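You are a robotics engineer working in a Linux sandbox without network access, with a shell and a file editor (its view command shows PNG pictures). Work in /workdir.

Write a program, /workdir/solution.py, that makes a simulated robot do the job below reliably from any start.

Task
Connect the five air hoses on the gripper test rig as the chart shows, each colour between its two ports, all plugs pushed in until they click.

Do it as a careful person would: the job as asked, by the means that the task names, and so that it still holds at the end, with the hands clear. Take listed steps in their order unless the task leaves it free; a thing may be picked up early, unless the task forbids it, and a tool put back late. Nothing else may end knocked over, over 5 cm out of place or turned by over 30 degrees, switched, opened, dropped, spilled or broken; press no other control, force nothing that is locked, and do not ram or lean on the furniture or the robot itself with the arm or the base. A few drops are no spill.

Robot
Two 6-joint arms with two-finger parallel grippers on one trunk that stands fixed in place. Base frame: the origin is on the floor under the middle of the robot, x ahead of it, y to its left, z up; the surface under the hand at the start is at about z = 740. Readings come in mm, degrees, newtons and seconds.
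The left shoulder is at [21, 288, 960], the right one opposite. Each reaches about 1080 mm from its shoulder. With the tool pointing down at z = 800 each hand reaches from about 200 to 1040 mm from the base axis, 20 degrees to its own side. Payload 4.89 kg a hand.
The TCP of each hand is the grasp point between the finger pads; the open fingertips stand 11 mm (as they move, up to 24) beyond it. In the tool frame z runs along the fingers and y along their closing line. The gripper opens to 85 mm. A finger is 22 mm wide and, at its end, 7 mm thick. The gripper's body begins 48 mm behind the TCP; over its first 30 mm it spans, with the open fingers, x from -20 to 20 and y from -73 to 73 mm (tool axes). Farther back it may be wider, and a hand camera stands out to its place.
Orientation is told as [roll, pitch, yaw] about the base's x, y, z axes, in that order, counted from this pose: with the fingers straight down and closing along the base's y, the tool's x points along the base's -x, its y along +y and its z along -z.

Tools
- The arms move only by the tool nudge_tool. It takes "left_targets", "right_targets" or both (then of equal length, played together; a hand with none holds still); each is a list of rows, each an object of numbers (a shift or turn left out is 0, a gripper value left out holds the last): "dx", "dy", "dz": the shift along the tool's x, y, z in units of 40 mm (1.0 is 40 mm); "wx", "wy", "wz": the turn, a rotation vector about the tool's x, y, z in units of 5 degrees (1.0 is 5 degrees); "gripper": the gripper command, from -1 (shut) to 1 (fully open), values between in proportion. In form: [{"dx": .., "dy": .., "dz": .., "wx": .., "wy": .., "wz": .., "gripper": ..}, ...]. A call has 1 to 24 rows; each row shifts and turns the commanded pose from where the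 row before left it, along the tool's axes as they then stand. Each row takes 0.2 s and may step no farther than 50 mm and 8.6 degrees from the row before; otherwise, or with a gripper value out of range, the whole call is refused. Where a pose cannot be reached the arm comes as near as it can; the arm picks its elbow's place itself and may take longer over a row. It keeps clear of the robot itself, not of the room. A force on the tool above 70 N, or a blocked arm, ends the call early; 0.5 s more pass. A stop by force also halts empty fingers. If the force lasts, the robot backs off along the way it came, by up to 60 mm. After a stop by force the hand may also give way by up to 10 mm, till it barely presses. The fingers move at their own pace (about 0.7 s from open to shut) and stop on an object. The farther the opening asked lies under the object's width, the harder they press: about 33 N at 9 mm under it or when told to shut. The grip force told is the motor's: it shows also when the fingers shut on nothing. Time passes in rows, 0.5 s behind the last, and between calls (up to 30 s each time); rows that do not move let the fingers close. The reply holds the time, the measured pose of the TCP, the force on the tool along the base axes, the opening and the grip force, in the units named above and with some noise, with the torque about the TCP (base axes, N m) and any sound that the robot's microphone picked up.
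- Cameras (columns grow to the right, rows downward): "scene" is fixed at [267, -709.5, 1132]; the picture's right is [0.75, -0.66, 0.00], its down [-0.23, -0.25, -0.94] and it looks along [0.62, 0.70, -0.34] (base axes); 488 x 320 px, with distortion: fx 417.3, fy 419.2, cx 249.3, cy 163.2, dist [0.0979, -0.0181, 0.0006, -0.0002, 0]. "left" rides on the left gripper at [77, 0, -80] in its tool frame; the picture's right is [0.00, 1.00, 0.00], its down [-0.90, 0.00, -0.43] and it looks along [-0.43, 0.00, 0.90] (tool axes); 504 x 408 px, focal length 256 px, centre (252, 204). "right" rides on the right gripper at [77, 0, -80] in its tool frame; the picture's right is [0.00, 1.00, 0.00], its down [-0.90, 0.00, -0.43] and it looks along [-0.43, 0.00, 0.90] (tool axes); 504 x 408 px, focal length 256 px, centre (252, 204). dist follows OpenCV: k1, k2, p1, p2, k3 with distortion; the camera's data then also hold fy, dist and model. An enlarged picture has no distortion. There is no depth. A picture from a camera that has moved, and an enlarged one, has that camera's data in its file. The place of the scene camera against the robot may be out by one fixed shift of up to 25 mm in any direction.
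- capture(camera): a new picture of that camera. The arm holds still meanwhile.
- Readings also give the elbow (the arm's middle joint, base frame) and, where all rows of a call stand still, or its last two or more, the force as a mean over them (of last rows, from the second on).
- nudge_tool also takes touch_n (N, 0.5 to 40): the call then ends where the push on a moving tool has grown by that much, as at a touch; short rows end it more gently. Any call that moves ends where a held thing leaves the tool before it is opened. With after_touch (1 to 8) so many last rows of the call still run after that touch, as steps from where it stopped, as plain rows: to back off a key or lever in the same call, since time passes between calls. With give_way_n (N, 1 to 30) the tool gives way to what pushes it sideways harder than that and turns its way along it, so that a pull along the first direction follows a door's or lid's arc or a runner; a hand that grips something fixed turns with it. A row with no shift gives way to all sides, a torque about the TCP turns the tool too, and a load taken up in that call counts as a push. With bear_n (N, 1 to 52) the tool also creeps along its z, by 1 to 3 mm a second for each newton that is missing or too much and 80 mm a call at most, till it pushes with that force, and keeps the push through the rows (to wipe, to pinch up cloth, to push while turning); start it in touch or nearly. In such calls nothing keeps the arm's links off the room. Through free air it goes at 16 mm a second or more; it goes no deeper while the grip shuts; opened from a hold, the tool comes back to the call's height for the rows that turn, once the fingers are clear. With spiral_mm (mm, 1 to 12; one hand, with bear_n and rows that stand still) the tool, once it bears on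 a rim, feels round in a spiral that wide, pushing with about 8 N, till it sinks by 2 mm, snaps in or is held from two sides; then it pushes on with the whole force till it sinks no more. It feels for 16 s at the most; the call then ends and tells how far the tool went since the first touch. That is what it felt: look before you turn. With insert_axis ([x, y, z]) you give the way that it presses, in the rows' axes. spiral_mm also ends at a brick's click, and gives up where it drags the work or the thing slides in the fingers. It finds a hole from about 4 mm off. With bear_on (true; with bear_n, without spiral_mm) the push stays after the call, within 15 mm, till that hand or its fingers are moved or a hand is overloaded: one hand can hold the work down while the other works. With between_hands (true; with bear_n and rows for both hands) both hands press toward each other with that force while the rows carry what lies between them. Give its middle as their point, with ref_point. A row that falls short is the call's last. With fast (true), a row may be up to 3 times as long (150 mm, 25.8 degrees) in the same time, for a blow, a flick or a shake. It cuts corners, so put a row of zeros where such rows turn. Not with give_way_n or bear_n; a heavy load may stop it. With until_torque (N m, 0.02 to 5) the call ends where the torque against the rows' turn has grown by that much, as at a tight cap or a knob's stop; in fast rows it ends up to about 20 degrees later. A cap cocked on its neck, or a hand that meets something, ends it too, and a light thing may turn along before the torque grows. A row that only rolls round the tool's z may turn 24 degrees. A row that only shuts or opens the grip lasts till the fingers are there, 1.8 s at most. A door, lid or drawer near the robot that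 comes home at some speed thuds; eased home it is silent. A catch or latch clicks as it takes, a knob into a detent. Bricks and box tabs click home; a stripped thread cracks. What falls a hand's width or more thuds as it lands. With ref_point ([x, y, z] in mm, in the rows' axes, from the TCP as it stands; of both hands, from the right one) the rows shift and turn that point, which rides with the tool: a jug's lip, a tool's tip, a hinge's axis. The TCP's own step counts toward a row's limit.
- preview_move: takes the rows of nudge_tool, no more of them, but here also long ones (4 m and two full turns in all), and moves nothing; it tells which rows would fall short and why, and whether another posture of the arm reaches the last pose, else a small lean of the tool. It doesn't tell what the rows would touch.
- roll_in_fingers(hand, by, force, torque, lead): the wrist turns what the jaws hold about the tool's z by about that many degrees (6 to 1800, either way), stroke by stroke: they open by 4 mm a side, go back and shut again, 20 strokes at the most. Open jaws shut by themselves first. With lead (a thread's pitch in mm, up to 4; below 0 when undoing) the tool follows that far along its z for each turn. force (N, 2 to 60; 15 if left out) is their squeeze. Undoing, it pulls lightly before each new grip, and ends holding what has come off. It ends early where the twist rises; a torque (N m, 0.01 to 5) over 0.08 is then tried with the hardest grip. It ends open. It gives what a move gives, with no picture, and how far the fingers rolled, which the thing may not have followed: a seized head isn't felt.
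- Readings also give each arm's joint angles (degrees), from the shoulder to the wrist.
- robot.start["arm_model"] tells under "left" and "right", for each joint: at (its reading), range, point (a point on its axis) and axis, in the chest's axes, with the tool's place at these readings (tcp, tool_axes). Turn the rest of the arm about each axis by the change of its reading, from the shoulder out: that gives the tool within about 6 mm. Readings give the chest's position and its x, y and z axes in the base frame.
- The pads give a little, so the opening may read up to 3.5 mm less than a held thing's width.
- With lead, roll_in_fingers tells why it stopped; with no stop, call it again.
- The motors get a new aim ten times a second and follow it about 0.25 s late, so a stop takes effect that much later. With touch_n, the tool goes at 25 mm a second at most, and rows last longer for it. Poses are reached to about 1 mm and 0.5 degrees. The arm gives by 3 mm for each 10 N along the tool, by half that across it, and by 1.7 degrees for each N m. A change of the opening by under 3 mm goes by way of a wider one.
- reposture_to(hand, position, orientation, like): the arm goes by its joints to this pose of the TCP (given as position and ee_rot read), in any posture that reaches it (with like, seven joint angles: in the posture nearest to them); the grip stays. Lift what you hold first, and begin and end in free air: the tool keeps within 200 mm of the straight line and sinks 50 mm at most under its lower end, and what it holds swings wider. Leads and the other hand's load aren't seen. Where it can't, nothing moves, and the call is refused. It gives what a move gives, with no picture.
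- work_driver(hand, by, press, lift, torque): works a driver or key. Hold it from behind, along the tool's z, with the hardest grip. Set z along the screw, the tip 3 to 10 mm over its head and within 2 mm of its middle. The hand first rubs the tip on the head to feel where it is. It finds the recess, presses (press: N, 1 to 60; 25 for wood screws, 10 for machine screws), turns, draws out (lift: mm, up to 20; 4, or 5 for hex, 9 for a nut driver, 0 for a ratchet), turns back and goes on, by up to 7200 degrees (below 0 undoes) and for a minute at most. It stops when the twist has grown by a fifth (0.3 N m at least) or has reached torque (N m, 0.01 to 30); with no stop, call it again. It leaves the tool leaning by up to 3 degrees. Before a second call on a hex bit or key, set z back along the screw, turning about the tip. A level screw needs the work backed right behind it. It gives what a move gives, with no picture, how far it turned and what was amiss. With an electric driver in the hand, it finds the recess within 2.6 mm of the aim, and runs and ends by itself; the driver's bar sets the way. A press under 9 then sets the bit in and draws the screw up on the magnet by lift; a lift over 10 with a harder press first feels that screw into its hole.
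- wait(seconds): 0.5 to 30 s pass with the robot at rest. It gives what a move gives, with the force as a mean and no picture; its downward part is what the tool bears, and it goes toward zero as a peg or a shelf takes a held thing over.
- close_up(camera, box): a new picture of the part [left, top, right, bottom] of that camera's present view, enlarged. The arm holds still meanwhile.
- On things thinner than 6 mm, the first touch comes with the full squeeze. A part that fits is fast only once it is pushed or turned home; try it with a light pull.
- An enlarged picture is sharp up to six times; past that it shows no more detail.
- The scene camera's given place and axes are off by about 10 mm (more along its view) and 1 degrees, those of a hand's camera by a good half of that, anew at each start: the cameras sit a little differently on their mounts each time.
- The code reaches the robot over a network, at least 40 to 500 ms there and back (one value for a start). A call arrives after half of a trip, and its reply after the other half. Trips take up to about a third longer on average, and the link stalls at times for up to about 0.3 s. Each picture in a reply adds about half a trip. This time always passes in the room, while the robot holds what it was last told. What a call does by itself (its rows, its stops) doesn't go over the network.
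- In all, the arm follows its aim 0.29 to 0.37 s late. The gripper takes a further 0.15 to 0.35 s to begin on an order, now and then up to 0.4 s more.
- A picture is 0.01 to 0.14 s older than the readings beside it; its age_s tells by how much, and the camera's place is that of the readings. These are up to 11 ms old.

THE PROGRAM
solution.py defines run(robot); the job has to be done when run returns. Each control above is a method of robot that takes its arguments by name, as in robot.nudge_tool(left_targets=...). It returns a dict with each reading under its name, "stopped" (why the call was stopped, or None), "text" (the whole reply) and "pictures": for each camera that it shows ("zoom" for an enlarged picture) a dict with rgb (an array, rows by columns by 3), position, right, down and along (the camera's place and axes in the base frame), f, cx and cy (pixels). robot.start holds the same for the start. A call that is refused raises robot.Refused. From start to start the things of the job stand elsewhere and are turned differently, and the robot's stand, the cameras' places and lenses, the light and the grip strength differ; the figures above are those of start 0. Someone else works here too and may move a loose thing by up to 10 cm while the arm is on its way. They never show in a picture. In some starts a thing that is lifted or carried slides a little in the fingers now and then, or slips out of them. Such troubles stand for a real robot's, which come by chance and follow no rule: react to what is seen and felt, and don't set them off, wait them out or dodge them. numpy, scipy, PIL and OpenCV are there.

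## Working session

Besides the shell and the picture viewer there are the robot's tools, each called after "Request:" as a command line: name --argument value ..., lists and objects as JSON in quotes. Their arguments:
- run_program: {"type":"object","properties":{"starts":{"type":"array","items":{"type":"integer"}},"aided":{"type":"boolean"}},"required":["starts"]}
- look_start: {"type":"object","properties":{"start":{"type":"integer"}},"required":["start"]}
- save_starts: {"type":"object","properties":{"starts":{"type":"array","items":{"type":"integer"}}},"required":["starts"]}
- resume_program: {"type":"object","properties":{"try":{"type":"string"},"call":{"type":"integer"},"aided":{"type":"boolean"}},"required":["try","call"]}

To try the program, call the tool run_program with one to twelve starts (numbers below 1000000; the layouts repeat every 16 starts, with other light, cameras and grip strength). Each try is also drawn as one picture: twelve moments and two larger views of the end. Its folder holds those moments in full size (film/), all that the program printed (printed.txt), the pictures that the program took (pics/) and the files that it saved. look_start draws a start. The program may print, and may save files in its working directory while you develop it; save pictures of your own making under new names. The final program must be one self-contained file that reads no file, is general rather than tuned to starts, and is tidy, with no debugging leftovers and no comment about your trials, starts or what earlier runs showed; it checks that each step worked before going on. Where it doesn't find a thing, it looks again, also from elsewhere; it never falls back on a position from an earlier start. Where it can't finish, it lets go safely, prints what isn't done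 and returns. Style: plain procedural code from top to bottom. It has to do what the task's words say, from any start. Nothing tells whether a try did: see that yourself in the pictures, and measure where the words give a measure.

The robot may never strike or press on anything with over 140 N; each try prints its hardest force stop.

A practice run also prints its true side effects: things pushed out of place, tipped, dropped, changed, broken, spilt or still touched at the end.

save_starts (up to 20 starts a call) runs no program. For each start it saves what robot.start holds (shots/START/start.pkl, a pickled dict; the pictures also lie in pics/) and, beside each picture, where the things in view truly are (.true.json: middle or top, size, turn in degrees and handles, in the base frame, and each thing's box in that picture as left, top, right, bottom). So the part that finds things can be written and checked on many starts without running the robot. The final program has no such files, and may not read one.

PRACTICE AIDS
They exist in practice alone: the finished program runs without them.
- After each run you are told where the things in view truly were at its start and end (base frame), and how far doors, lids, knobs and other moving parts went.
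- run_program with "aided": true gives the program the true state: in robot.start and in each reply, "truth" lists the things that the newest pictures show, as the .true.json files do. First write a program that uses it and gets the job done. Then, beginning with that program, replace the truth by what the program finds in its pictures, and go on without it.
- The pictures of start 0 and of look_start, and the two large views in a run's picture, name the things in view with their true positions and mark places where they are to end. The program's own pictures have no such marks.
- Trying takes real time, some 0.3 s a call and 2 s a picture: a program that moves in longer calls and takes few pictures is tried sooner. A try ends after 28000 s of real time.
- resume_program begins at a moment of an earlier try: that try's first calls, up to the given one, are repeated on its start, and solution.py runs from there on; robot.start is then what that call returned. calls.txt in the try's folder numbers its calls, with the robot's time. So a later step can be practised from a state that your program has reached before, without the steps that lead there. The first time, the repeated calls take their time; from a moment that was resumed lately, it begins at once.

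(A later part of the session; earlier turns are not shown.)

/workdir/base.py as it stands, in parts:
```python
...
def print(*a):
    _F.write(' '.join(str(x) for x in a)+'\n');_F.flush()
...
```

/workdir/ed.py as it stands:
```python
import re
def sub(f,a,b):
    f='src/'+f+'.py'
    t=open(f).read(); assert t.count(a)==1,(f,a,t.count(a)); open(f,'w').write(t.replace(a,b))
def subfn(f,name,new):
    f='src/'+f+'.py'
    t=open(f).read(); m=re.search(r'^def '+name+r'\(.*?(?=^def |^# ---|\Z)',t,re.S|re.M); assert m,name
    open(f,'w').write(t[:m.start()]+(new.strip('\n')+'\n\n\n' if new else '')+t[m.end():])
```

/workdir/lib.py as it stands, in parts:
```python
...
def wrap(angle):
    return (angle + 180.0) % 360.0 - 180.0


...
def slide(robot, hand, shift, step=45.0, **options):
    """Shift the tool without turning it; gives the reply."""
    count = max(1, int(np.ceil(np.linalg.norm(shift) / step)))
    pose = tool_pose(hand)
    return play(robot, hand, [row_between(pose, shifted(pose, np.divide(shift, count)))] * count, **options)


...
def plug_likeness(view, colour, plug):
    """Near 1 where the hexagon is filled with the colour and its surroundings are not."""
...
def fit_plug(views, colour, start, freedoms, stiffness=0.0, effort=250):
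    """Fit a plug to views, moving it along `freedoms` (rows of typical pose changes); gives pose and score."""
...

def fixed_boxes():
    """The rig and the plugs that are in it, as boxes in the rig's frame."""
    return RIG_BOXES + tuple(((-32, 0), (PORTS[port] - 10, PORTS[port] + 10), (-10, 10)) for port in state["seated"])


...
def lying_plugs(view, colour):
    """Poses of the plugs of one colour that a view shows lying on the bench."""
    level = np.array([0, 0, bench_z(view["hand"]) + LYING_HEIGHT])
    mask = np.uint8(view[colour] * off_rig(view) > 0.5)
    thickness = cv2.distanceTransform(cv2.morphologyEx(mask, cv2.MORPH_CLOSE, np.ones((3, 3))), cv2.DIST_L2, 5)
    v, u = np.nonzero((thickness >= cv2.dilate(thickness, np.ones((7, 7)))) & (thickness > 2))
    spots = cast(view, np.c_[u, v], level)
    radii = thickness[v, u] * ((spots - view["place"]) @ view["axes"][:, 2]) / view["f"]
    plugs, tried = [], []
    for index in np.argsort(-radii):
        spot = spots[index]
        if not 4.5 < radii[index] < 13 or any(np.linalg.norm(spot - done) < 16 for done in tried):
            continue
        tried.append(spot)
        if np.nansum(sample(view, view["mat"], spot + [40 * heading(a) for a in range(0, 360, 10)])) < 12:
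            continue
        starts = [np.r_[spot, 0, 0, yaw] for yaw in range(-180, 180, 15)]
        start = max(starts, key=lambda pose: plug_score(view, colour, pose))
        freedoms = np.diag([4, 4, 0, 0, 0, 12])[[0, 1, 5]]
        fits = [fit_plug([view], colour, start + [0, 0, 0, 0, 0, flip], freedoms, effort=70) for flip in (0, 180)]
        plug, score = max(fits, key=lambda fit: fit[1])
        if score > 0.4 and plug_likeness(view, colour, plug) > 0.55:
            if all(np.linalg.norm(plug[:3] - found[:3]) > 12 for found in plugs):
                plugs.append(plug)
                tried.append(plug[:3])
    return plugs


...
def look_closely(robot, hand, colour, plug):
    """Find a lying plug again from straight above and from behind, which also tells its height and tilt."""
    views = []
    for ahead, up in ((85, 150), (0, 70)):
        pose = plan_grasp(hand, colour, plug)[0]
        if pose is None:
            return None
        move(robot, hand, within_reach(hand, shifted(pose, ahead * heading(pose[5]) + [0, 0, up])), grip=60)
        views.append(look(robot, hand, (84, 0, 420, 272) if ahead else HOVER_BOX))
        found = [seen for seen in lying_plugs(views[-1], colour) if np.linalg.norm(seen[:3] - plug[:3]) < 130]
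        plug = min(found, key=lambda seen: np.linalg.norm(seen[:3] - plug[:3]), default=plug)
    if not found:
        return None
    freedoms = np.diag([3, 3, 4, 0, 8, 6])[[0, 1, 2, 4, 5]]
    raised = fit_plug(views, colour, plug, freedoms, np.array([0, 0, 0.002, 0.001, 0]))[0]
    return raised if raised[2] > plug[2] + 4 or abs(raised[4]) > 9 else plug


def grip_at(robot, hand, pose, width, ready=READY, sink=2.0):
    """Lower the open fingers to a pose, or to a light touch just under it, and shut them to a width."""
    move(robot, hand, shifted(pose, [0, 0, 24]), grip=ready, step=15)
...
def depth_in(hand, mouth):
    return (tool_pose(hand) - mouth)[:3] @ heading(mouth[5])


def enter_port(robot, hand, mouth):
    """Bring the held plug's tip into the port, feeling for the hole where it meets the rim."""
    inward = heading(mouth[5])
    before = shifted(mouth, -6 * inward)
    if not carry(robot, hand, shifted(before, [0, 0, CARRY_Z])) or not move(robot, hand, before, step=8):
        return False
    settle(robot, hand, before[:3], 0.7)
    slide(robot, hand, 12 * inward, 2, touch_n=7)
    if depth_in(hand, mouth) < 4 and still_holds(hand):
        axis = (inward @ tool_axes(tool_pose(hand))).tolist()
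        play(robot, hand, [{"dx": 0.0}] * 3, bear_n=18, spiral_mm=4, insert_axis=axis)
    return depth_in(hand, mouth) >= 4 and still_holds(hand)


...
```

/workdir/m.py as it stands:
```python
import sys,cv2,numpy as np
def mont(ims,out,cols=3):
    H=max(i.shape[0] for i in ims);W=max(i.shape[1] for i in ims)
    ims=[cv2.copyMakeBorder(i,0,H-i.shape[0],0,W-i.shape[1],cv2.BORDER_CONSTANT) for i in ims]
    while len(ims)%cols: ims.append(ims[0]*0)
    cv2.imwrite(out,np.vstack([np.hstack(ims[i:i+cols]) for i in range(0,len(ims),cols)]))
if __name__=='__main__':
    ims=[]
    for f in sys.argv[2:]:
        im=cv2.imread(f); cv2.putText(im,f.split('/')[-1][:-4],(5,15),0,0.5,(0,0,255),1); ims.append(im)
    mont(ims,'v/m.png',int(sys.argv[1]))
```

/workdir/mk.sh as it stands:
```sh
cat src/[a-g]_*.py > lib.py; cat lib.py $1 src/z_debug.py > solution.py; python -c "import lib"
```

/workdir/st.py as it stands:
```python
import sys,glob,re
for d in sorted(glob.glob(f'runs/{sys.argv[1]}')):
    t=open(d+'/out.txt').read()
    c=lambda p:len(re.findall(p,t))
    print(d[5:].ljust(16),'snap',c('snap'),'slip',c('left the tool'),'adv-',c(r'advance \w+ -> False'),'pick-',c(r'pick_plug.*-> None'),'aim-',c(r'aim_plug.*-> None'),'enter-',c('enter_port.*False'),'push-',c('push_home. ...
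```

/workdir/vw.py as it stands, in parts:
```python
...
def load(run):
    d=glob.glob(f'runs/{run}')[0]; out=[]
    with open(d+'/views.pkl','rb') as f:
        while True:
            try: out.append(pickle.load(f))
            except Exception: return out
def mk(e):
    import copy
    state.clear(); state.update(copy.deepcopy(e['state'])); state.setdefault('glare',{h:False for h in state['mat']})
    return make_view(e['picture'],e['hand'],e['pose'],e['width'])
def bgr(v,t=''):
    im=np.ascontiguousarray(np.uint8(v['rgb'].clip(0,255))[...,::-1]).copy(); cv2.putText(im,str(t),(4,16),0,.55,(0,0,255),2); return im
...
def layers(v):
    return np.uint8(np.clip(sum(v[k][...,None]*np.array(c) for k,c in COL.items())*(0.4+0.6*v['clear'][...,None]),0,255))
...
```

View /workdir/v/m.png

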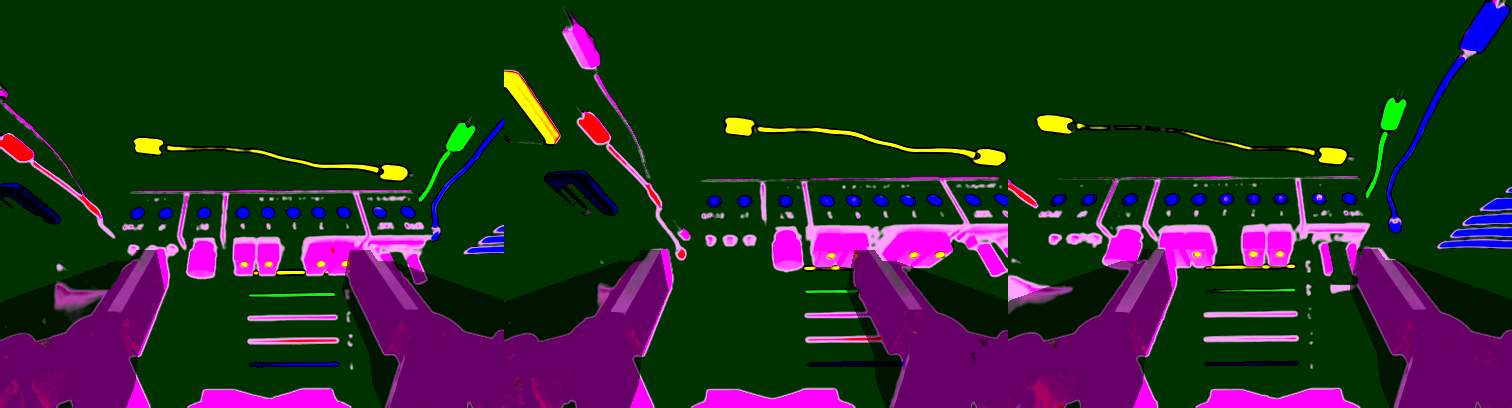

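Request:
run_program --starts '[231,263,300,301,302,303,304,305]'

```text
start 231: the program ran to its end; ended at 854 s after 401 calls; force stops 0; side effects: none; picture: runs/027_start231/film.png
truly, at the start (base frame, mm): blue air hose middle [817.0, 197.0, 743.0]; blue hose plug middle [660.0, 185.0, 748.0], turned 106.0 degrees; blue hose plug middle [966.0, 244.0, 748.0], turned 157.0 degrees; red air hose middle [908.0, -349.0, 744.0]; red hose plug middle [752.0, -368.0, 748.0], turned 11.0 degrees; red hose plug middle [1066.0, -347.0, 748.0], turned 98.0 degrees; black air hose middle [828.0, -335.0, 744.0]; black hose plug middle [670.0, -336.0, 748.0], turned 74.0 degrees; black hose plug middle [985.0, -320.0, 748.0], turned 10.0 degrees; green air hose middle [895.0, 169.0, 743.0]; green hose plug middle [738.0, 145.0, 748.0], turned 146.0 degrees; green hose plug middle [1051.0, 193.0, 748.0], turned 130.0 degrees; yellow air hose middle [777.0, -58.0, 743.0]; yellow hose plug middle [801.0, 98.0, 748.0], turned 5.0 degrees; yellow hose plug middle [753.0, -215.0, 748.0], turned 32.0 degrees; vial case middle [732.0, -436.0, 749.0], turned -4.0 degrees
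truly, at the end (base frame, mm): blue air hose middle [744.0, 72.0, 764.0]; blue hose plug middle [827.0, 33.0, 785.0], turned 89.0 degrees; blue hose plug middle [827.0, 119.0, 785.0], turned 89.0 degrees; red air hose middle [745.0, 34.0, 763.0]; red hose plug middle [828.0, 81.0, 785.0], turned -139.0 degrees; red hose plug middle [827.0, -1.0, 785.0], turned 95.0 degrees; black air hose middle [745.0, -94.0, 768.0]; black hose plug middle [827.0, -35.0, 785.0], turned 81.0 degrees; black hose plug middle [827.0, -155.0, 785.0], turned -93.0 degrees; green air hose middle [746.0, -138.0, 767.0]; green hose plug middle [827.0, -69.0, 785.0], turned -87.0 degrees; green hose plug middle [827.0, -206.0, 785.0], turned -91.0 degrees; yellow air hose middle [750.0, -182.0, 763.0]; yellow hose plug middle [827.0, -104.0, 785.0], turned -88.0 degrees; yellow hose plug middle [827.0, -244.0, 785.0], turned -139.0 degrees; vial case middle [732.0, -436.0, 749.0], turned -4.0 degrees
truly, parts that move: white mailer left front ear turns from 90 (shut) to 0 (open) degrees: -0 at the start, -0 to -0 on the way, -0 at the end

start 263: the program ran to its end; ended at 765 s after 337 calls; force stops 0; side effects: none; picture: runs/027_start263/film.png
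truly, at the start (base frame, mm): blue air hose middle [817.0, 197.0, 743.0]; blue hose plug middle [660.0, 185.0, 748.0], turned 106.0 degrees; blue hose plug middle [966.0, 244.0, 748.0], turned 157.0 degrees; red air hose middle [908.0, -349.0, 744.0]; red hose plug middle [752.0, -368.0, 748.0], turned 11.0 degrees; red hose plug middle [1066.0, -346.0, 748.0], turned 98.0 degrees; black air hose middle [828.0, -334.0, 744.0]; black hose plug middle [670.0, -336.0, 748.0], turned 75.0 degrees; black hose plug middle [985.0, -320.0, 748.0], turned 10.0 degrees; green air hose middle [895.0, 169.0, 743.0]; green hose plug middle [738.0, 145.0, 748.0], turned 146.0 degrees; green hose plug middle [1051.0, 194.0, 748.0], turned 130.0 degrees; yellow air hose middle [777.0, -58.0, 743.0]; yellow hose plug middle [801.0, 99.0, 748.0], turned 5.0 degrees; yellow hose plug middle [753.0, -215.0, 748.0], turned 32.0 degrees; vial case middle [732.0, -435.0, 749.0], turned -4.0 degrees
truly, at the end (base frame, mm): blue air hose middle [745.0, 74.0, 763.0]; blue hose plug middle [827.0, 119.0, 785.0], turned 87.0 degrees; blue hose plug middle [827.0, 33.0, 785.0], turned 116.0 degrees; red air hose middle [744.0, 33.0, 765.0]; red hose plug middle [827.0, 81.0, 785.0], turned -90.0 degrees; red hose plug middle [827.0, -1.0, 785.0], turned -91.0 degrees; black air hose middle [746.0, -98.0, 765.0]; black hose plug middle [827.0, -35.0, 785.0], turned -84.0 degrees; black hose plug middle [827.0, -155.0, 785.0], turned -65.0 degrees; green air hose middle [748.0, -143.0, 767.0]; green hose plug middle [827.0, -206.0, 785.0], turned -167.0 degrees; green hose plug middle [827.0, -69.0, 785.0], turned 96.0 degrees; yellow air hose middle [749.0, -179.0, 765.0]; yellow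 hose plug middle [827.0, -103.0, 785.0], turned -89.0 degrees; yellow hose plug middle [827.0, -244.0, 785.0], turned -89.0 degrees; vial case middle [732.0, -435.0, 749.0], turned -4.0 degrees
truly, parts that move: white mailer left front ear turns from 90 (shut) to 0 (open) degrees: -0 at the start, -0 to -0 on the way, -0 at the end

start 300: the program ran to its end; ended at 908 s after 406 calls; force stops 0; side effects: none; picture: runs/027_start300/film.png
truly, at the start (base frame, mm): blue air hose middle [916.0, 184.0, 743.0]; blue hose plug middle [758.0, 199.0, 748.0], turned 127.0 degrees; blue hose plug middle [1074.0, 187.0, 748.0], turned 136.0 degrees; red air hose middle [806.0, -436.0, 743.0]; red hose plug middle [650.0, -407.0, 748.0], turned 100.0 degrees; red hose plug middle [962.0, -465.0, 748.0], turned 105.0 degrees; black air hose middle [874.0, -354.0, 743.0]; black hose plug middle [716.0, -345.0, 748.0], turned 112.0 degrees; black hose plug middle [1032.0, -363.0, 748.0], turned 104.0 degrees; green air hose middle [807.0, 155.0, 743.0]; green hose plug middle [649.0, 157.0, 748.0], turned 129.0 degrees; green hose plug middle [966.0, 153.0, 748.0], turned 117.0 degrees; yellow air hose middle [753.0, -64.0, 743.0]; yellow hose plug middle [778.0, 92.0, 748.0], turned 5.0 degrees; yellow hose plug middle [729.0, -221.0, 748.0], turned 32.0 degrees; vial case middle [732.0, -486.0, 749.0], turned -4.0 degrees
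truly, at the end (base frame, mm): blue air hose middle [745.0, 18.0, 764.0]; blue hose plug middle [827.0, -17.0, 785.0], turned -88.0 degrees; blue hose plug middle [827.0, 69.0, 785.0], turned -169.0 degrees; red air hose middle [745.0, -14.0, 762.0]; red hose plug middle [827.0, 31.0, 785.0], turned 86.0 degrees; red hose plug middle [827.0, -51.0, 785.0], turned -95.0 degrees; black air hose middle [746.0, -151.0, 767.0]; black hose plug middle [827.0, -205.0, 785.0], turned 91.0 degrees; black hose plug middle [827.0, -85.0, 785.0], turned 46.0 degrees; green air hose middle [749.0, -193.0, 764.0]; green hose plug middle [827.0, -256.0, 785.0], turned 16.0 degrees; green hose plug middle [827.0, -119.0, 785.0], turned 107.0 degrees; yellow air hose middle [751.0, -231.0, 762.0]; yellow hose plug middle [827.0, -153.0, 785.0], turned -85.0 degrees; yellow hose plug middle [827.0, -294.0, 785.0], turned 92.0 degrees; vial case middle [731.0, -486.0, 749.0], turned -4.0 degrees
truly, parts that move: white mailer left front ear turns from 90 (shut) to 0 (open) degrees: -0 at the start, -0 to -0 on the way, -0 at the end
glare right (np.float32(2.238806), 40)

start 301: the program ran to its end; ended at 724 s after 323 calls; force stops 0; side effects: none; picture: runs/027_start301/film.png
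truly, at the start (base frame, mm): blue air hose middle [931.0, 143.0, 743.0]; blue hose plug middle [780.0, 96.0, 748.0], turned -146.0 degrees; blue hose plug middle [1082.0, 191.0, 748.0], turned 172.0 degrees; red air hose middle [931.0, -384.0, 744.0]; red hose plug middle [772.0, -397.0, 748.0], turned 2.0 degrees; red hose plug middle [1089.0, -371.0, 748.0], turned -123.0 degrees; black air hose middle [815.0, -384.0, 743.0]; black hose plug middle [656.0, -383.0, 748.0], turned 93.0 degrees; black hose plug middle [972.0, -376.0, 748.0], turned 6.0 degrees; green air hose middle [852.0, 168.0, 743.0]; green hose plug middle [694.0, 160.0, 748.0], turned 125.0 degrees; green hose plug middle [1010.0, 176.0, 748.0], turned -178.0 degrees; yellow air hose middle [729.0, -126.0, 743.0]; yellow hose plug middle [771.0, 27.0, 748.0], turned -1.0 degrees; yellow hose plug middle [687.0, -279.0, 748.0], turned 25.0 degrees; vial case middle [732.0, -486.0, 749.0], turned -4.0 degrees
truly, at the end (base frame, mm): blue air hose middle [743.0, 19.0, 767.0]; blue hose plug middle [827.0, -17.0, 785.0], turned -163.0 degrees; blue hose plug middle [828.0, 69.0, 785.0], turned 90.0 degrees; red air hose middle [743.0, -13.0, 766.0]; red hose plug middle [827.0, -51.0, 785.0], turned 89.0 degrees; red hose plug middle [827.0, 31.0, 785.0], turned 90.0 degrees; black air hose middle [746.0, -151.0, 766.0]; black hose plug middle [827.0, -205.0, 785.0], turned 92.0 degrees; black hose plug middle [827.0, -85.0, 785.0], turned 84.0 degrees; green air hose middle [749.0, -194.0, 764.0]; green hose plug middle [827.0, -256.0, 785.0], turned -46.0 degrees; green hose plug middle [827.0, -120.0, 785.0], turned -161.0 degrees; yellow air hose middle [751.0, -229.0, 762.0]; yellow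 hose plug middle [827.0, -154.0, 785.0], turned 90.0 degrees; yellow hose plug middle [827.0, -294.0, 785.0], turned 93.0 degrees; vial case middle [732.0, -486.0, 749.0], turned -4.0 degrees
truly, parts that move: white mailer left front ear turns from 90 (shut) to 0 (open) degrees: -0 at the start, -0 to -0 on the way, -0 at the end
glare right (np.float32(2.4747474), 25)

start 302: the program ran to its end; ended at 705 s after 328 calls; force stops 0; side effects: none; picture: runs/027_start302/film.png
truly, at the start (base frame, mm): blue air hose middle [825.0, 75.0, 743.0]; blue hose plug middle [669.0, 65.0, 748.0], turned 35.0 degrees; blue hose plug middle [983.0, 69.0, 748.0], turned 86.0 degrees; red air hose middle [898.0, -469.0, 743.0]; red hose plug middle [740.0, -458.0, 748.0], turned 125.0 degrees; red hose plug middle [1054.0, -492.0, 748.0], turned 107.0 degrees; black air hose middle [810.0, -435.0, 743.0]; black hose plug middle [652.0, -445.0, 748.0], turned 135.0 degrees; black hose plug middle [968.0, -426.0, 748.0], turned 114.0 degrees; green air hose middle [915.0, 95.0, 744.0]; green hose plug middle [771.0, 33.0, 748.0], turned 32.0 degrees; green hose plug middle [1069.0, 125.0, 748.0], turned 108.0 degrees; yellow air hose middle [682.0, -206.0, 743.0]; yellow hose plug middle [683.0, -48.0, 748.0], turned 13.0 degrees; yellow hose plug middle [680.0, -365.0, 748.0], turned 40.0 degrees
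truly, at the end (base frame, mm): blue air hose middle [744.0, -29.0, 764.0]; blue hose plug middle [827.0, -67.0, 785.0], turned 68.0 degrees; blue hose plug middle [828.0, 19.0, 785.0], turned 86.0 degrees; red air hose middle [745.0, -66.0, 762.0]; red hose plug middle [827.0, -19.0, 785.0], turned -34.0 degrees; red hose plug middle [827.0, -101.0, 785.0], turned 154.0 degrees; black air hose middle [746.0, -197.0, 765.0]; black hose plug middle [827.0, -135.0, 785.0], turned -66.0 degrees; black hose plug middle [827.0, -255.0, 785.0], turned -100.0 degrees; green air hose middle [748.0, -244.0, 766.0]; green hose plug middle [827.0, -306.0, 785.0], turned -129.0 degrees; green hose plug middle [827.0, -169.0, 785.0], turned 79.0 degrees; yellow air hose middle [750.0, -279.0, 764.0]; yellow hose plug middle [827.0, -203.0, 785.0], turned 149.0 degrees; yellow hose plug middle [827.0, -344.0, 785.0], turned 128.0 degrees; vial case middle [732.0, -535.0, 749.0], turned -4.0 degrees
glare left (np.float32(1.2365592), 20)

start 303: the program ran to its end; ended at 1190 s after 630 calls; force stops 0; side effects: none; picture: runs/027_start303/film.png
truly, at the start (base frame, mm): blue air hose middle [809.0, 154.0, 743.0]; blue hose plug middle [653.0, 121.0, 748.0], turned 144.0 degrees; blue hose plug middle [964.0, 186.0, 748.0], turned 120.0 degrees; red air hose middle [805.0, -390.0, 743.0]; red hose plug middle [647.0, -398.0, 748.0], turned 114.0 degrees; red hose plug middle [964.0, -383.0, 748.0], turned 118.0 degrees; black air hose middle [917.0, -316.0, 743.0]; black hose plug middle [761.0, -291.0, 748.0], turned 106.0 degrees; black hose plug middle [1074.0, -341.0, 748.0], turned 98.0 degrees; green air hose middle [913.0, 207.0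, 743.0]; green hose plug middle [755.0, 215.0, 748.0], turned 113.0 degrees; green hose plug middle [1072.0, 200.0, 748.0], turned 104.0 degrees; yellow air hose middle [687.0, -73.0, 743.0]; yellow hose plug middle [715.0, 83.0, 748.0], turned 4.0 degrees; yellow hose plug middle [658.0, -229.0, 748.0], turned 30.0 degrees; vial case middle [732.0, -436.0, 749.0], turned -4.0 degrees
truly, at the end (base frame, mm): blue air hose middle [809.0, 154.0, 743.0]; blue hose plug middle [653.0, 121.0, 748.0], turned 144.0 degrees; blue hose plug middle [964.0, 186.0, 748.0], turned 120.0 degrees; red air hose middle [745.0, 34.0, 762.0]; red hose plug middle [827.0, 81.0, 785.0], turned 22.0 degrees; red hose plug middle [827.0, -1.0, 785.0], turned -103.0 degrees; black air hose middle [747.0, -98.0, 763.0]; black hose plug middle [827.0, -35.0, 785.0], turned -57.0 degrees; black hose plug middle [827.0, -155.0, 785.0], turned -125.0 degrees; green air hose middle [913.0, 207.0, 743.0]; green hose plug middle [755.0, 215.0, 748.0], turned 113.0 degrees; green hose plug middle [1072.0, 200.0, 748.0], turned 104.0 degrees; yellow air hose middle [750.0, -175.0, 763.0]; yellow hose plug middle [827.0, -244.0, 785.0], turned 157.0 degrees; yellow hose plug middle [827.0, -103.0, 785.0], turned -118.0 degrees; white mailer left front ear middle [690.0, -627.0, 741.0], turned to -0.0 degrees (shut 90.0, open 0.0)
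truly, parts that move: white mailer left front ear turns from 90 (shut) to 0 (open) degrees: -0 at the start, -0 to -0 on the way, -0 at the end; white mailer left inner wall turns from 90 (shut) to 0 (open) degrees: 0 at the start, 0 to 0 on the way, 0 at the end
glare left (np.float32(2.610294), 45)
Not done: the green hose is not in VALVE 4.
Not done: the green hose is not in LIFT UP.
Not done: the blue hose is not in VALVE 1.
Not done: the blue hose is not in GRIPPER OPEN.

start 304: the program ran to its end; ended at 746 s after 341 calls; force stops 0; side effects: none; picture: runs/027_start304/film.png
truly, at the start (base frame, mm): blue air hose middle [887.0, 130.0, 743.0]; blue hose plug middle [729.0, 127.0, 748.0], turned 133.0 degrees; blue hose plug middle [1046.0, 132.0, 748.0], turned 109.0 degrees; red air hose middle [857.0, -404.0, 743.0]; red hose plug middle [699.0, -394.0, 748.0], turned 107.0 degrees; red hose plug middle [1015.0, -414.0, 748.0], turned 111.0 degrees; black air hose middle [866.0, -335.0, 743.0]; black hose plug middle [708.0, -340.0, 748.0], turned 117.0 degrees; black hose plug middle [1025.0, -330.0, 748.0], turned 109.0 degrees; green air hose middle [839.0, 191.0, 743.0]; green hose plug middle [680.0, 192.0, 748.0], turned 115.0 degrees; green hose plug middle [997.0, 190.0, 748.0], turned 107.0 degrees; yellow air hose middle [692.0, -52.0, 743.0]; yellow hose plug middle [673.0, 106.0, 748.0], turned 21.0 degrees; yellow hose plug middle [711.0, -209.0, 748.0], turned 48.0 degrees; vial case middle [732.0, -486.0, 749.0], turned -4.0 degrees
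truly, at the end (base frame, mm): blue air hose middle [744.0, 18.0, 765.0]; blue hose plug middle [827.0, -17.0, 785.0], turned 85.0 degrees; blue hose plug middle [828.0, 69.0, 785.0], turned 90.0 degrees; red air hose middle [745.0, -16.0, 762.0]; red hose plug middle [827.0, 31.0, 785.0], turned 55.0 degrees; red hose plug middle [827.0, -52.0, 785.0], turned 95.0 degrees; black air hose middle [746.0, -151.0, 767.0]; black hose plug middle [827.0, -205.0, 785.0], turned 86.0 degrees; black hose plug middle [827.0, -85.0, 785.0], turned 50.0 degrees; green air hose middle [749.0, -193.0, 765.0]; green hose plug middle [827.0, -256.0, 785.0], turned -148.0 degrees; green hose plug middle [827.0, -119.0, 785.0], turned 131.0 degrees; yellow air hose middle [749.0, -228.0, 764.0]; yellow hose plug middle [827.0, -153.0, 785.0], turned -61.0 degrees; yellow hose plug middle [827.0, -294.0, 785.0], turned 103.0 degrees; vial case middle [732.0, -486.0, 749.0], turned -4.0 degrees
truly, parts that move: white mailer left front ear turns from 90 (shut) to 0 (open) degrees: -0 at the start, -0 to -0 on the way, -0 at the end
glare right (np.float32(1.6544118), 10)

start 305: the program ran to its end; ended at 852 s after 367 calls; force stops 0; side effects: none; picture: runs/027_start305/film.png
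truly, at the start (base frame, mm): blue air hose middle [806.0, 124.0, 743.0]; blue hose plug middle [648.0, 123.0, 748.0], turned 132.0 degrees; blue hose plug middle [965.0, 126.0, 748.0], turned 109.0 degrees; red air hose middle [892.0, -441.0, 743.0]; red hose plug middle [734.0, -430.0, 748.0], turned 107.0 degrees; red hose plug middle [1050.0, -452.0, 748.0], turned 111.0 degrees; black air hose middle [835.0, -336.0, 743.0]; black hose plug middle [677.0, -346.0, 748.0], turned 142.0 degrees; black hose plug middle [992.0, -314.0, 748.0], turned 162.0 degrees; green air hose middle [892.0, 178.0, 743.0]; green hose plug middle [733.0, 174.0, 748.0], turned 117.0 degrees; green hose plug middle [1050.0, 181.0, 748.0], turned 108.0 degrees; yellow air hose middle [761.0, -63.0, 743.0]; yellow hose plug middle [743.0, 95.0, 748.0], turned 20.0 degrees; yellow hose plug middle [778.0, -220.0, 748.0], turned 47.0 degrees; vial case middle [732.0, -486.0, 749.0], turned -4.0 degrees
truly, at the end (base frame, mm): blue air hose middle [743.0, 20.0, 766.0]; blue hose plug middle [827.0, -17.0, 785.0], turned 91.0 degrees; blue hose plug middle [828.0, 69.0, 785.0], turned 90.0 degrees; red air hose middle [745.0, -15.0, 762.0]; red hose plug middle [827.0, 31.0, 785.0], turned 82.0 degrees; red hose plug middle [827.0, -51.0, 785.0], turned 149.0 degrees; black air hose middle [746.0, -148.0, 766.0]; black hose plug middle [827.0, -85.0, 785.0], turned -155.0 degrees; black hose plug middle [827.0, -205.0, 785.0], turned 172.0 degrees; green air hose middle [748.0, -194.0, 766.0]; green hose plug middle [827.0, -256.0, 785.0], turned -68.0 degrees; green hose plug middle [827.0, -120.0, 785.0], turned -93.0 degrees; yellow air hose middle [750.0, -229.0, 764.0];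 yellow hose plug middle [827.0, -153.0, 785.0], turned 103.0 degrees; yellow hose plug middle [827.0, -294.0, 785.0], turned 89.0 degrees; vial case middle [732.0, -486.0, 749.0], turned -4.0 degrees
truly, parts that move: white mailer left front ear turns from 90 (shut) to 0 (open) degrees: -0 at the start, -0 to -0 on the way, -0 at the end; white mailer left inner wall turns from 90 (shut) to 0 (open) degrees: 0 at the start, 0 to 0 on the way, 0 at the end
glare right (np.float32(1.4569536), 0)
```

```bash
cd /workdir && python st.py '027*' | cut -c1-250
```

```text
027_start231     snap 10 slip 0 adv- 6 pick- 4 aim- 0 enter- 0 push- 0 spiral 1 hose 2 again 0 other {'the left tool went since the first touch: [#, -#, -#] heard: snap stopped in row # (left h'} [847/401/v108] END real  
027_start263     snap 10 slip 0 adv- 1 pick- 0 aim- 0 enter- 0 push- 0 spiral 2 hose 0 again 0 other {'the right tool went since the first touch: [#, -#, -#] heard: snap stopped in row # (right', 'the right tool went since the first touch: [#, #, -#]
027_start300     snap 10 slip 0 adv- 6 pick- 4 aim- 1 enter- 0 push- 0 spiral 1 hose 0 again 0 other {'the right tool went since the first touch: [#, #, -#] heard: snap stopped in row # (right '} [898/406/v105] END real  glare right (np.float32(2.238

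027_start301     snap 10 slip 0 adv- 1 pick- 0 aim- 0 enter- 0 push- 0 spiral 0 hose 0 again 0 other set() [716/323/v81] END real 1 glare right (np.float32(2.4747474), 25)

027_start302     snap 10 slip 0 adv- 1 pick- 0 aim- 0 enter- 0 push- 0 spiral 0 hose 0 again 0 other set() [694/328/v79] END real 1 glare left (np.float32(1.2365592), 20)

027_start303     snap 6 slip 0 adv- 24 pick- 13 aim- 0 enter- 0 push- 0 spiral 0 hose 11 again 0 other set() [1190/630/v248] END real glare left (np.float32(2.610294), 45)
Not done: the green hose is not in VALVE 4.
Not done: the green hose is not in LIFT UP.
Not done: the blue hose is not in VALVE 1.
Not done: the blue hose is not 
027_start304     snap 10 slip 0 adv- 2 pick- 1 aim- 0 enter- 0 push- 0 spiral 0 hose 0 again 0 other set() [736/341/v82] END real 1 glare right (np.float32(1.6544118), 10)

027_start305     snap 10 slip 0 adv- 2 pick- 0 aim- 1 enter- 0 push- 2 spiral 0 hose 0 again 0 other set() [840/367/v85] END real 1 glare right (np.float32(1.4569536), 0)
```

```bash
cd /workdir && for s in 231 300 303; do grep -E "look_closely.*None|pick_plug.*None|plan_hose|aim_plug.*None" runs/027_start$s/out.txt | grep -v "pick_plug.*op 60" | cut -c1-130 | head -8; echo; done; grep -B7 -A3 "push_home.*False" runs/027_start305/out.txt | cut -c1-160 | head -40
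```

```text
[179/97/v26] look_closely left green [ 742.3 145.5 747.6 0. 0. -171.8] -> None op 60.20
[204/108/v30] look_closely left green [ 741.9 145.3 747.6 0. 0. -171.6] -> None op 60.40
[231/126/v38] plan_hose_grasp green -> (left [ 791.8 152.8 763.4 0. 0. -162.4] 51.00 0 [188.9 227.8 -42.5] [-45. 188.6 -42.5])
[288/145/v42] look_closely left green [702.4 -4.9 747.6 0. 0. -98.8] -> None op 60.60
[310/156/v46] look_closely left green [702.4 -5.1 747.6 0. 0. -98.7] -> None op 60.30
[335/174/v54] plan_hose_grasp green -> (left [710. 35.9 763.4 0. 0. -98.9] 39.00 0 [ 48.9 209.6 -42.5] [-127.1 71.9 -38.1])

[144/72/v21] look_closely right yellow [663.1 -74.7 747.2 0. 0. 99.8] -> None op 60.70
[331/152/v39] look_closely right green [670.7 -31.6 747.2 0. 0. 97.5] -> None op 60.50
[397/184/v48] look_closely right red [ 954.6 -464.3 747.2 0. 0. -12.1] -> None op 60.40
[416/195/v52] look_closely right red [ 954.5 -463.8 747.2 0. 0. -13.1] -> None op 60.50
[759/338/v83] aim_plug right black SUPPLY OUT -> None op 17.70

[208/101/v26] look_closely left green [759.7 214.6 747.8 0. 0. 176.3] -> None op 60.30
[234/112/v30] look_closely left green [759.2 214.2 747.8 0. 0. 175.3] -> None op 60.30
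[260/130/v38] plan_hose_grasp green -> None
[284/144/v46] plan_hose_grasp green -> None
[308/158/v54] plan_hose_grasp green -> None
[331/172/v62] plan_hose_grasp green -> None
[626/299/v92] look_closely left blue [911.7 404.4 747.8 0. 0. -86.2] -> None op 60.50
[671/322/v102] look_closely left blue [ 658.5 122.5 747.8 0. 0. -172.3] -> None op 60.30

[557/230/v51] held_plug black [695.9 -84.1 825.1 -0.1 -9.9 0.2] -> ([708.6 -83.4 805.8 -29.7 -2.5 0.2] 0.47)
[557/230/v51] aim_plug right black VALVE 3 -> [794.6 -85.5 802.1 0. -10. -0.1] op 15.10
[564/234/v51] . {'touch_n': 7} [-37.7 -1.2 18.2] [-4. -1.6 1.5] 
[566/234/v51] enter_port right [794.6 -85.5 802.1 0. -10. -0.1] -> True op 15.10
[566/235/v51] . {'touch_n': 17} [-37.6 -1. 18.3] [-1.9 0.4 0.1] stop
[568/236/v51] . {'touch_n': 25} [-37.5 -0.1 17.6] [-2. -0.9 -1. ] stop
[570/237/v51] . {'touch_n': 34} [-36.6 0.1 16.5] [-2.6 -0.6 -1.4] stop
[572/237/v51] push_home right [794.6 -85.5 802.1 0. -10. -0.1] -> False op 15.10
[572/238/v51] . {'touch_n': 25} [-57.2 -1.4 19.5] [ 0.8 0.2 -0.1] 
[576/240/v52] held_plug black [696.2 -84.4 824.8 -0.2 -10.4 0.1] -> ([709. -83.7 805.3 -29.6 -4.9 0.3] 0.45)
[576/240/v52] aim_plug right black VALVE 3 -> [796.2 -85.6 804.7 0. -5.5 -0.1] op 15.10
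[584/245/v52] . {'touch_n': 7} [-35.8 -1.2 20.3] [-0.6 0.5 0.2] 
[587/245/v52] enter_port right [796.2 -85.6 804.7 0. -5.5 -0.1] -> True op 15.10
[587/246/v52] . {'touch_n': 17} [-35.7 -0.7 20.6] [-1.7 -0.7 0.4] stop
[588/247/v52] . {'touch_n': 25} [-35.7 -0.3 20. ] [-3.5 1.2 -0.2] stop
[590/248/v52] . {'touch_n': 34} [-34.9 -0. 19.7] [-2.2 0.6 -0.9] stop
[593/248/v52] push_home right [796.2 -85.6 804.7 0. -5.5 -0.1] -> False op 15.10
[593/249/v52] . {'touch_n': 25} [-55.8 -1.2 21.4] [-0.6 -0.7 0.2] 
[597/251/v53] held_plug black [696.1 -86.2 824.3 0. -10.4 0.2] -> ([707.4 -85.9 806.7 27.8 -20.9 -1.2] 0.35)
[597/251/v53] aim_plug right black VALVE 3 -> None op 15.10
```

```bash
cd /workdir && cat > st4.py <<'E'
import glob,re,sys,numpy as np
np.set_printoptions(suppress=True,precision=1,linewidth=200)
R=[]
for d in sorted(glob.glob('runs/'+sys.argv[1])):
    try: L=open(d+'/out.txt').read().split('\n')
    except: continue
    for k,l in enumerate(L):
        if 'held_plug' not in l or 'aim_plug' not in L[k+1] or 'None' in L[k+1]: continue
        f=lambda l,i:np.array(list(map(float,re.findall(r'\[([^\]]*)\]',l)[i].split())))
        pose,pl=f(l,1),f(l,2); sure=float(l.split()[-1][:-1]); mouth=f(L[k+1],1); last=None; sp=0
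        for x in L[k+2:]:
            if " . {" in x: last=f(x,1); sp|='bear' in x
            if 'push_home' in x or 'advance' in x or 'held_plug' in x: break
        if last is None: continue
        R.append((d[5:],l.split()[0],l.split()[2],'True' in x,sp,np.r_[pl[0]-pose[0],last[0],last[0]+pl[0]-pose[0]+14,last[2]+pl[2]-pose[2],pl[3],pl[4],sure*10,float(L[k+1].split()[-1])]))
A=np.array([r[5] for r in R]); ok=np.array([r[3] and abs(r[5][5])<3 for r in R])
print(len(R),'dx toolx errx errz roll pitch sure op'); print(np.percentile(A[ok],[0,2,16,50,84,98,100],axis=0))
for r in R:
    if r[4] or not r[3]: print(*r)
E
python st4.py '0[12][357]*'; python - <<'E'
from vw import *
ims=[]
for r,i in (('231',25),('231',41),('300',20),('300',38),('300',47),('303',101)):
    v=mk(load('027_start'+r)[i]); ims+=[cv2.resize(x,None,fx=.75,fy=.75) for x in (bgr(v,f'{r}:{i}'),layers(v))]
mont(ims,'v/m.png',4)
E
```

```text
386 dx toolx errx errz roll pitch sure op
[[  2.4 -23.5  -1.   -2.5 -30.5  -2.9   4.6  15.7]
 [  4.1 -22.6  -0.4  -1.9  -9.6  -2.7   4.7  16.7]
 [  5.4 -21.4   0.1  -1.4  -1.4  -2.    5.   17.4]
 [  7.  -20.2   0.8  -0.6  -0.3  -0.7   5.2  17.6]
 [  8.5 -18.9   1.6   0.    3.1   0.    5.4  17.7]
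 [ 10.1 -17.5   2.4   0.5  60.    2.1   5.7  17.9]
 [ 10.7 -15.    7.2   1.   78.2   2.9   6.   18.1]]
015_start13 [155/79/v22] yellow True 1 [  6.6 -18.3   2.3  -1.9   0.7  -0.5   5.1  17.6]
015_start4 [122/59/v17] yellow True 1 [  5.8 -19.2   0.6   0.5  -0.5  -0.6   5.6  17.4]
015_start4 [815/330/v71] blue True 1 [  5.4 -19.1   0.3   1.   -1.3   0.    5.2  17.6]
015_start8 [272/135/v31] green True 1 [  3.9 -18.4  -0.5   0.6   0.1   4.3   5.3  17.9]
015_start8 [401/189/v41] red True 1 [  6.9 -19.8   1.1   0.2  -1.1  -0.4   5.6  17.5]
017_start101 [833/399/v90] green True 1 [  7.  -20.2   0.8   0.1  -0.4  -0.3   5.1  17.5]
017_start102 [388/170/v40] green True 1 [  4.6 -18.7  -0.1   0.9  -2.    0.2   5.1  17.6]
017_start102 [596/244/v54] black True 1 [  6.8 -19.4   1.4   1.   -4.4  -4.    5.2  17.5]
017_start104 [655/296/v63] red True 1 [  8.  -20.7   1.3  -0.9  59.5  -2.3   5.4  17.5]
017_start104 [862/381/v78] blue True 1 [  8.1 -20.9   1.2   0.1  -1.3  -0.5   5.3  17.8]
017_start105 [663/300/v69] black True 1 [ 10.4 -20.3   4.1  -1.2  17.   -5.8   4.6  16.8]
017_start106 [879/396/v83] blue True 1 [  6.7 -18.9   1.8  -1.6  -0.6  -1.9   5.1  17.5]
023_start245 [644/314/v71] green True 1 [  8.1 -20.6   1.5   0.4  -0.6  -1.6   4.9  17.7]
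023_start254 [136/75/v22] yellow True 1 [  9.1 -22.1   1.   -0.1  -0.4  -0.9   5.4  17.5]
023_start256 [530/251/v56] black True 1 [  8.4 -20.4   2.    0.   -0.4  -2.    5.3  17.8]
023_start263 [832/359/v85] black True 1 [  8.8 -20.9   1.9  -1.1  27.6   4.3   4.9  15.3]
027_start231 [672/311/v81] blue True 1 [  8.  -20.8   1.2  -1.5  -2.1   0.    5.6  17.5]
027_start263 [110/57/v17] yellow True 1 [  9.2 -18.5   4.7   0.1  31.7  -9.2   4.9  15.1]
027_start263 [682/292/v65] red True 1 [  7.7 -20.4   1.3  -2.5  -7.   -2.7   5.6  17.4]
027_start300 [877/386/v93] black True 1 [  6.9 -19.1   1.8  -0.5  -0.7  -1.7   5.4  17.3]
027_start305 [557/230/v51] black False 0 [ 12.7 -36.6  -9.9  -2.8 -29.7  -2.5   4.7  15.1]
027_start305 [576/240/v52] black False 0 [ 12.8 -34.9  -8.1   0.2 -29.6  -4.9   4.5  15.1]
```

View /workdir/v/m.png

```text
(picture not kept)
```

```bash
cd /workdir && python - <<'E'
from ed import *
sub('f_act','''    if not found:
        return None
    freedoms = np.diag([3, 3, 4, 0, 8, 6])[[0, 1, 2, 4, 5]]
''','''    freedoms = np.diag([3, 3, 4, 0, 8, 6])[[0, 1, 2, 4, 5]]
    if not found:
        plug = fit_plug(views, colour, plug, freedoms[[0, 1, 4]])[0]
        likeness = [plug_likeness(view, colour, plug) for view in views]
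        if min(likeness) < 0.25 or max(likeness) < 0.55:
            return None
''')
sub('f_act','slide(robot, hand, 12 * inward, 2, touch_n=7)\n    if depth_in(hand, mouth) < 4 and','slide(robot, hand, 15 * inward, 2, touch_n=7)\n    if depth_in(hand, mouth) < 6.5 and')
sub('f_act','return depth_in(hand, mouth) >= 4 and','return depth_in(hand, mouth) >= 6.5 and')
E
sh mk.sh; cat > t15.py <<'E'
from vw import *
import re
for d in sorted(glob.glob('runs/0[12][357]*')):
    try: T=open(d+'/out.txt').read().split('\n')
    except: continue
    T=[l for l in T if 'look_closely' in l and 'None' in l]
    if not T: continue
    L=load(d[5:])
    for l in T:
        m=re.findall(r'\[([^\]]*)\]',l); i=int(m[0].split('v')[1]); col=l.split()[3]; plug=np.array(list(map(float,m[1].split())))
        if L[i-2]['tag']!='look_closely': print(d[5:],i,'no grasp'); continue
        V=[mk(L[i-2]),mk(L[i-1])]
        found=[s for s in lying_plugs(V[0],col) if np.linalg.norm(s[:3]-plug[:3])<130]
        p=min(found,key=lambda s:np.linalg.norm(s[:3]-plug[:3]),default=plug)
        q=fit_plug(V,col,p,np.diag([3,3,4,0,8,6])[[0,1,5]])[0]
        print(d[5:],i,col,len(found),(q-plug)[:2],round(wrap(q[5]-plug[5])),[round(float(plug_likeness(v,col,q)),2) for v in V])
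E
python t15.py
```

```text
023_start274 25 no grasp
027_start231 26 green 1 [0.2 0.3] 0 [0.9, 0.57]
027_start231 30 green 1 [0.6 0.4] 0 [0.91, 0.59]
027_start231 42 green 1 [0.4 1.9] -1 [0.92, 0.5]
027_start231 46 green 1 [0.6 1.9] -1 [0.93, 0.51]
027_start300 21 yellow 1 [ 0.3 -0.7] -180 [0.91, 0.91]
027_start300 39 green 1 [-0.5 -0.9] 0 [0.96, 0.93]
027_start300 48 red 1 [ 2.3 -0.1] 0 [0.94, 0.94]
027_start300 52 red 1 [ 2.4 -0.3] 1 [0.94, 0.94]
027_start303 26 green 0 [0.9 1.4] -1 [0.32, 0.47]
027_start303 30 green 0 [1.1 1.5] 1 [0.5, 0.38]
027_start303 92 blue 0 [20.3 62.4] -91 [0.0, 0.38]
027_start303 102 blue 0 [-0.2  0.9] 1 [0.24, 0.15]
027_start303 112 blue 0 [-22.8  34.1] 8 [0.31, -0.0]
027_start303 122 blue 0 [29.9 17. ] -1 [0.36, 0.36]
027_start303 132 blue 0 [18.6 45.5] -14 [0.11, 0.15]
027_start303 142 blue 0 [-0.8  1. ] 1 [0.29, 0.19]
027_start303 200 blue 0 [-19.9  11.3] 14 [0.34, 0.25]
027_start303 210 blue 0 [-20.3  13.4] -33 [0.42, 0.28]
027_start303 220 blue 0 [338.2 120.6] 116 [0.0, 0.0]
027_start303 238 blue 0 [-56.5 -16. ] -7 [0.26, 0.35]
027_start303 248 blue 0 [-19.9  12.5] 12 [0.32, 0.3]
027_start304 30 green 1 [-0.3 -0.7] 0 [0.92, 0.89]
```

```bash
cd /workdir && python - <<'E'
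from ed import *
sub('d_plug','''        freedoms = np.diag([4, 4, 0, 0, 0, 12])[[0, 1, 5]]
        fits = [fit_plug([view], colour, start + [0, 0, 0, 0, 0, flip], freedoms, effort=70) for flip in (0, 180)]
        plug, score = max(fits, key=lambda fit: fit[1])
''','''        plug, score = fit_lying([view], colour, start)
''')
sub('d_plug','''def fixed_boxes():''','''def fit_lying(views, colour, start):
    """Fit a plug that lies flat and may point either way; gives pose and score."""
    freedoms = np.diag([4, 4, 0, 0, 0, 12])[[0, 1, 5]]
    fits = [fit_plug(views, colour, start + [0, 0, 0, 0, 0, flip], freedoms, effort=70) for flip in (0, 180)]
    return max(fits, key=lambda fit: fit[1])


def fixed_boxes():''')
sub('f_act','''    freedoms = np.diag([3, 3, 4, 0, 8, 6])[[0, 1, 2, 4, 5]]
    if not found:
        plug = fit_plug(views, colour, plug, freedoms[[0, 1, 4]])[0]
''','''    if not found:
        plug = fit_lying(views, colour, plug)[0]
''')
sub('f_act','''    raised = fit_plug(''','''    freedoms = np.diag([3, 3, 4, 0, 8, 6])[[0, 1, 2, 4, 5]]
    raised = fit_plug(''')
E
sh mk.sh; sed -i 's/q=fit_plug(V,col,p,np.diag(\[3,3,4,0,8,6\])\[\[0,1,5\]\])\[0\]/q=fit_lying(V,col,p)[0]/' t15.py; python t15.py | grep -v 303
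awk 'length>120{print FILENAME":"FNR": "length": "$0}' src/[a-g]_*.py
python - <<'E'
import ast,re
t=open('/workdir/lib.py').read(); tr=ast.parse(t)
names=[n.name for n in tr.body if isinstance(n,ast.FunctionDef)]+[x.id for n in tr.body if isinstance(n,ast.Assign) for tg in n.targets for x in ast.walk(tg) if isinstance(x,ast.Name)]
print([n for n in names if len(re.findall(r'\b'+n+r'\b',t))<2]); print(repr(t[-60:]), len(re.findall(r'\n{4,}',t)))
E
```

```text
023_start274 25 no grasp
027_start231 26 green 1 [0.3 0.3] 0 [0.9, 0.57]
027_start231 30 green 1 [0.6 0.4] 0 [0.91, 0.6]
027_start231 42 green 1 [0.4 2. ] -1 [0.92, 0.51]
027_start231 46 green 1 [0.7 1.9] -1 [0.93, 0.51]
027_start300 21 yellow 1 [ 0.3 -1. ] 0 [0.9, 0.95]
027_start300 39 green 1 [-0.5 -0.9] 0 [0.96, 0.93]
027_start300 48 red 1 [ 2.3 -0.1] 0 [0.94, 0.93]
027_start300 52 red 1 [ 2.4 -0.3] 1 [0.94, 0.94]
027_start304 30 green 1 [-0.2 -0.5] 0 [0.92, 0.89]
src/c_see.py:83: 122:     view["black"] = np.float32(ramp(-light, 0.1, 0.35) * plain * ramp(greyness + 1.5 * ramp(-light, 0.55, 1.1), 0.5, 0.9))
src/d_plug.py:185: 121:     return np.nan_to_num([sample(view, view[colour, "hose"], from_rig(view["hand"], points)) for view in views], nan=0.3)
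src/e_plan.py:42: 121:             sightings.append((np.linalg.norm(project(view, plug[:3]) - view["centre"]), pose_in_rig(view["hand"], plug)))
src/e_plan.py:227: 123:         cost += 40 * (ramp(spare_reach(hand, pose), 220, 0) + ramp(hose_room(colour, plug), 25, 5) + failures_at(plug[:3]))
src/e_plan.py:257: 122:                     options.append((cost + flip / 9 + 40 * ramp(spare, 220, 0), hand, pose, tail, flip, far_end, hose[i]))
src/f_act.py:9: 122:     return all(move(robot, hand, within_reach(hand, pose), step=step, eased=True) and still_holds(hand) for pose in poses)
['run']
'  print(f"Not done: the {colour} hose is not in {port}.")\n\n\n' 0
```

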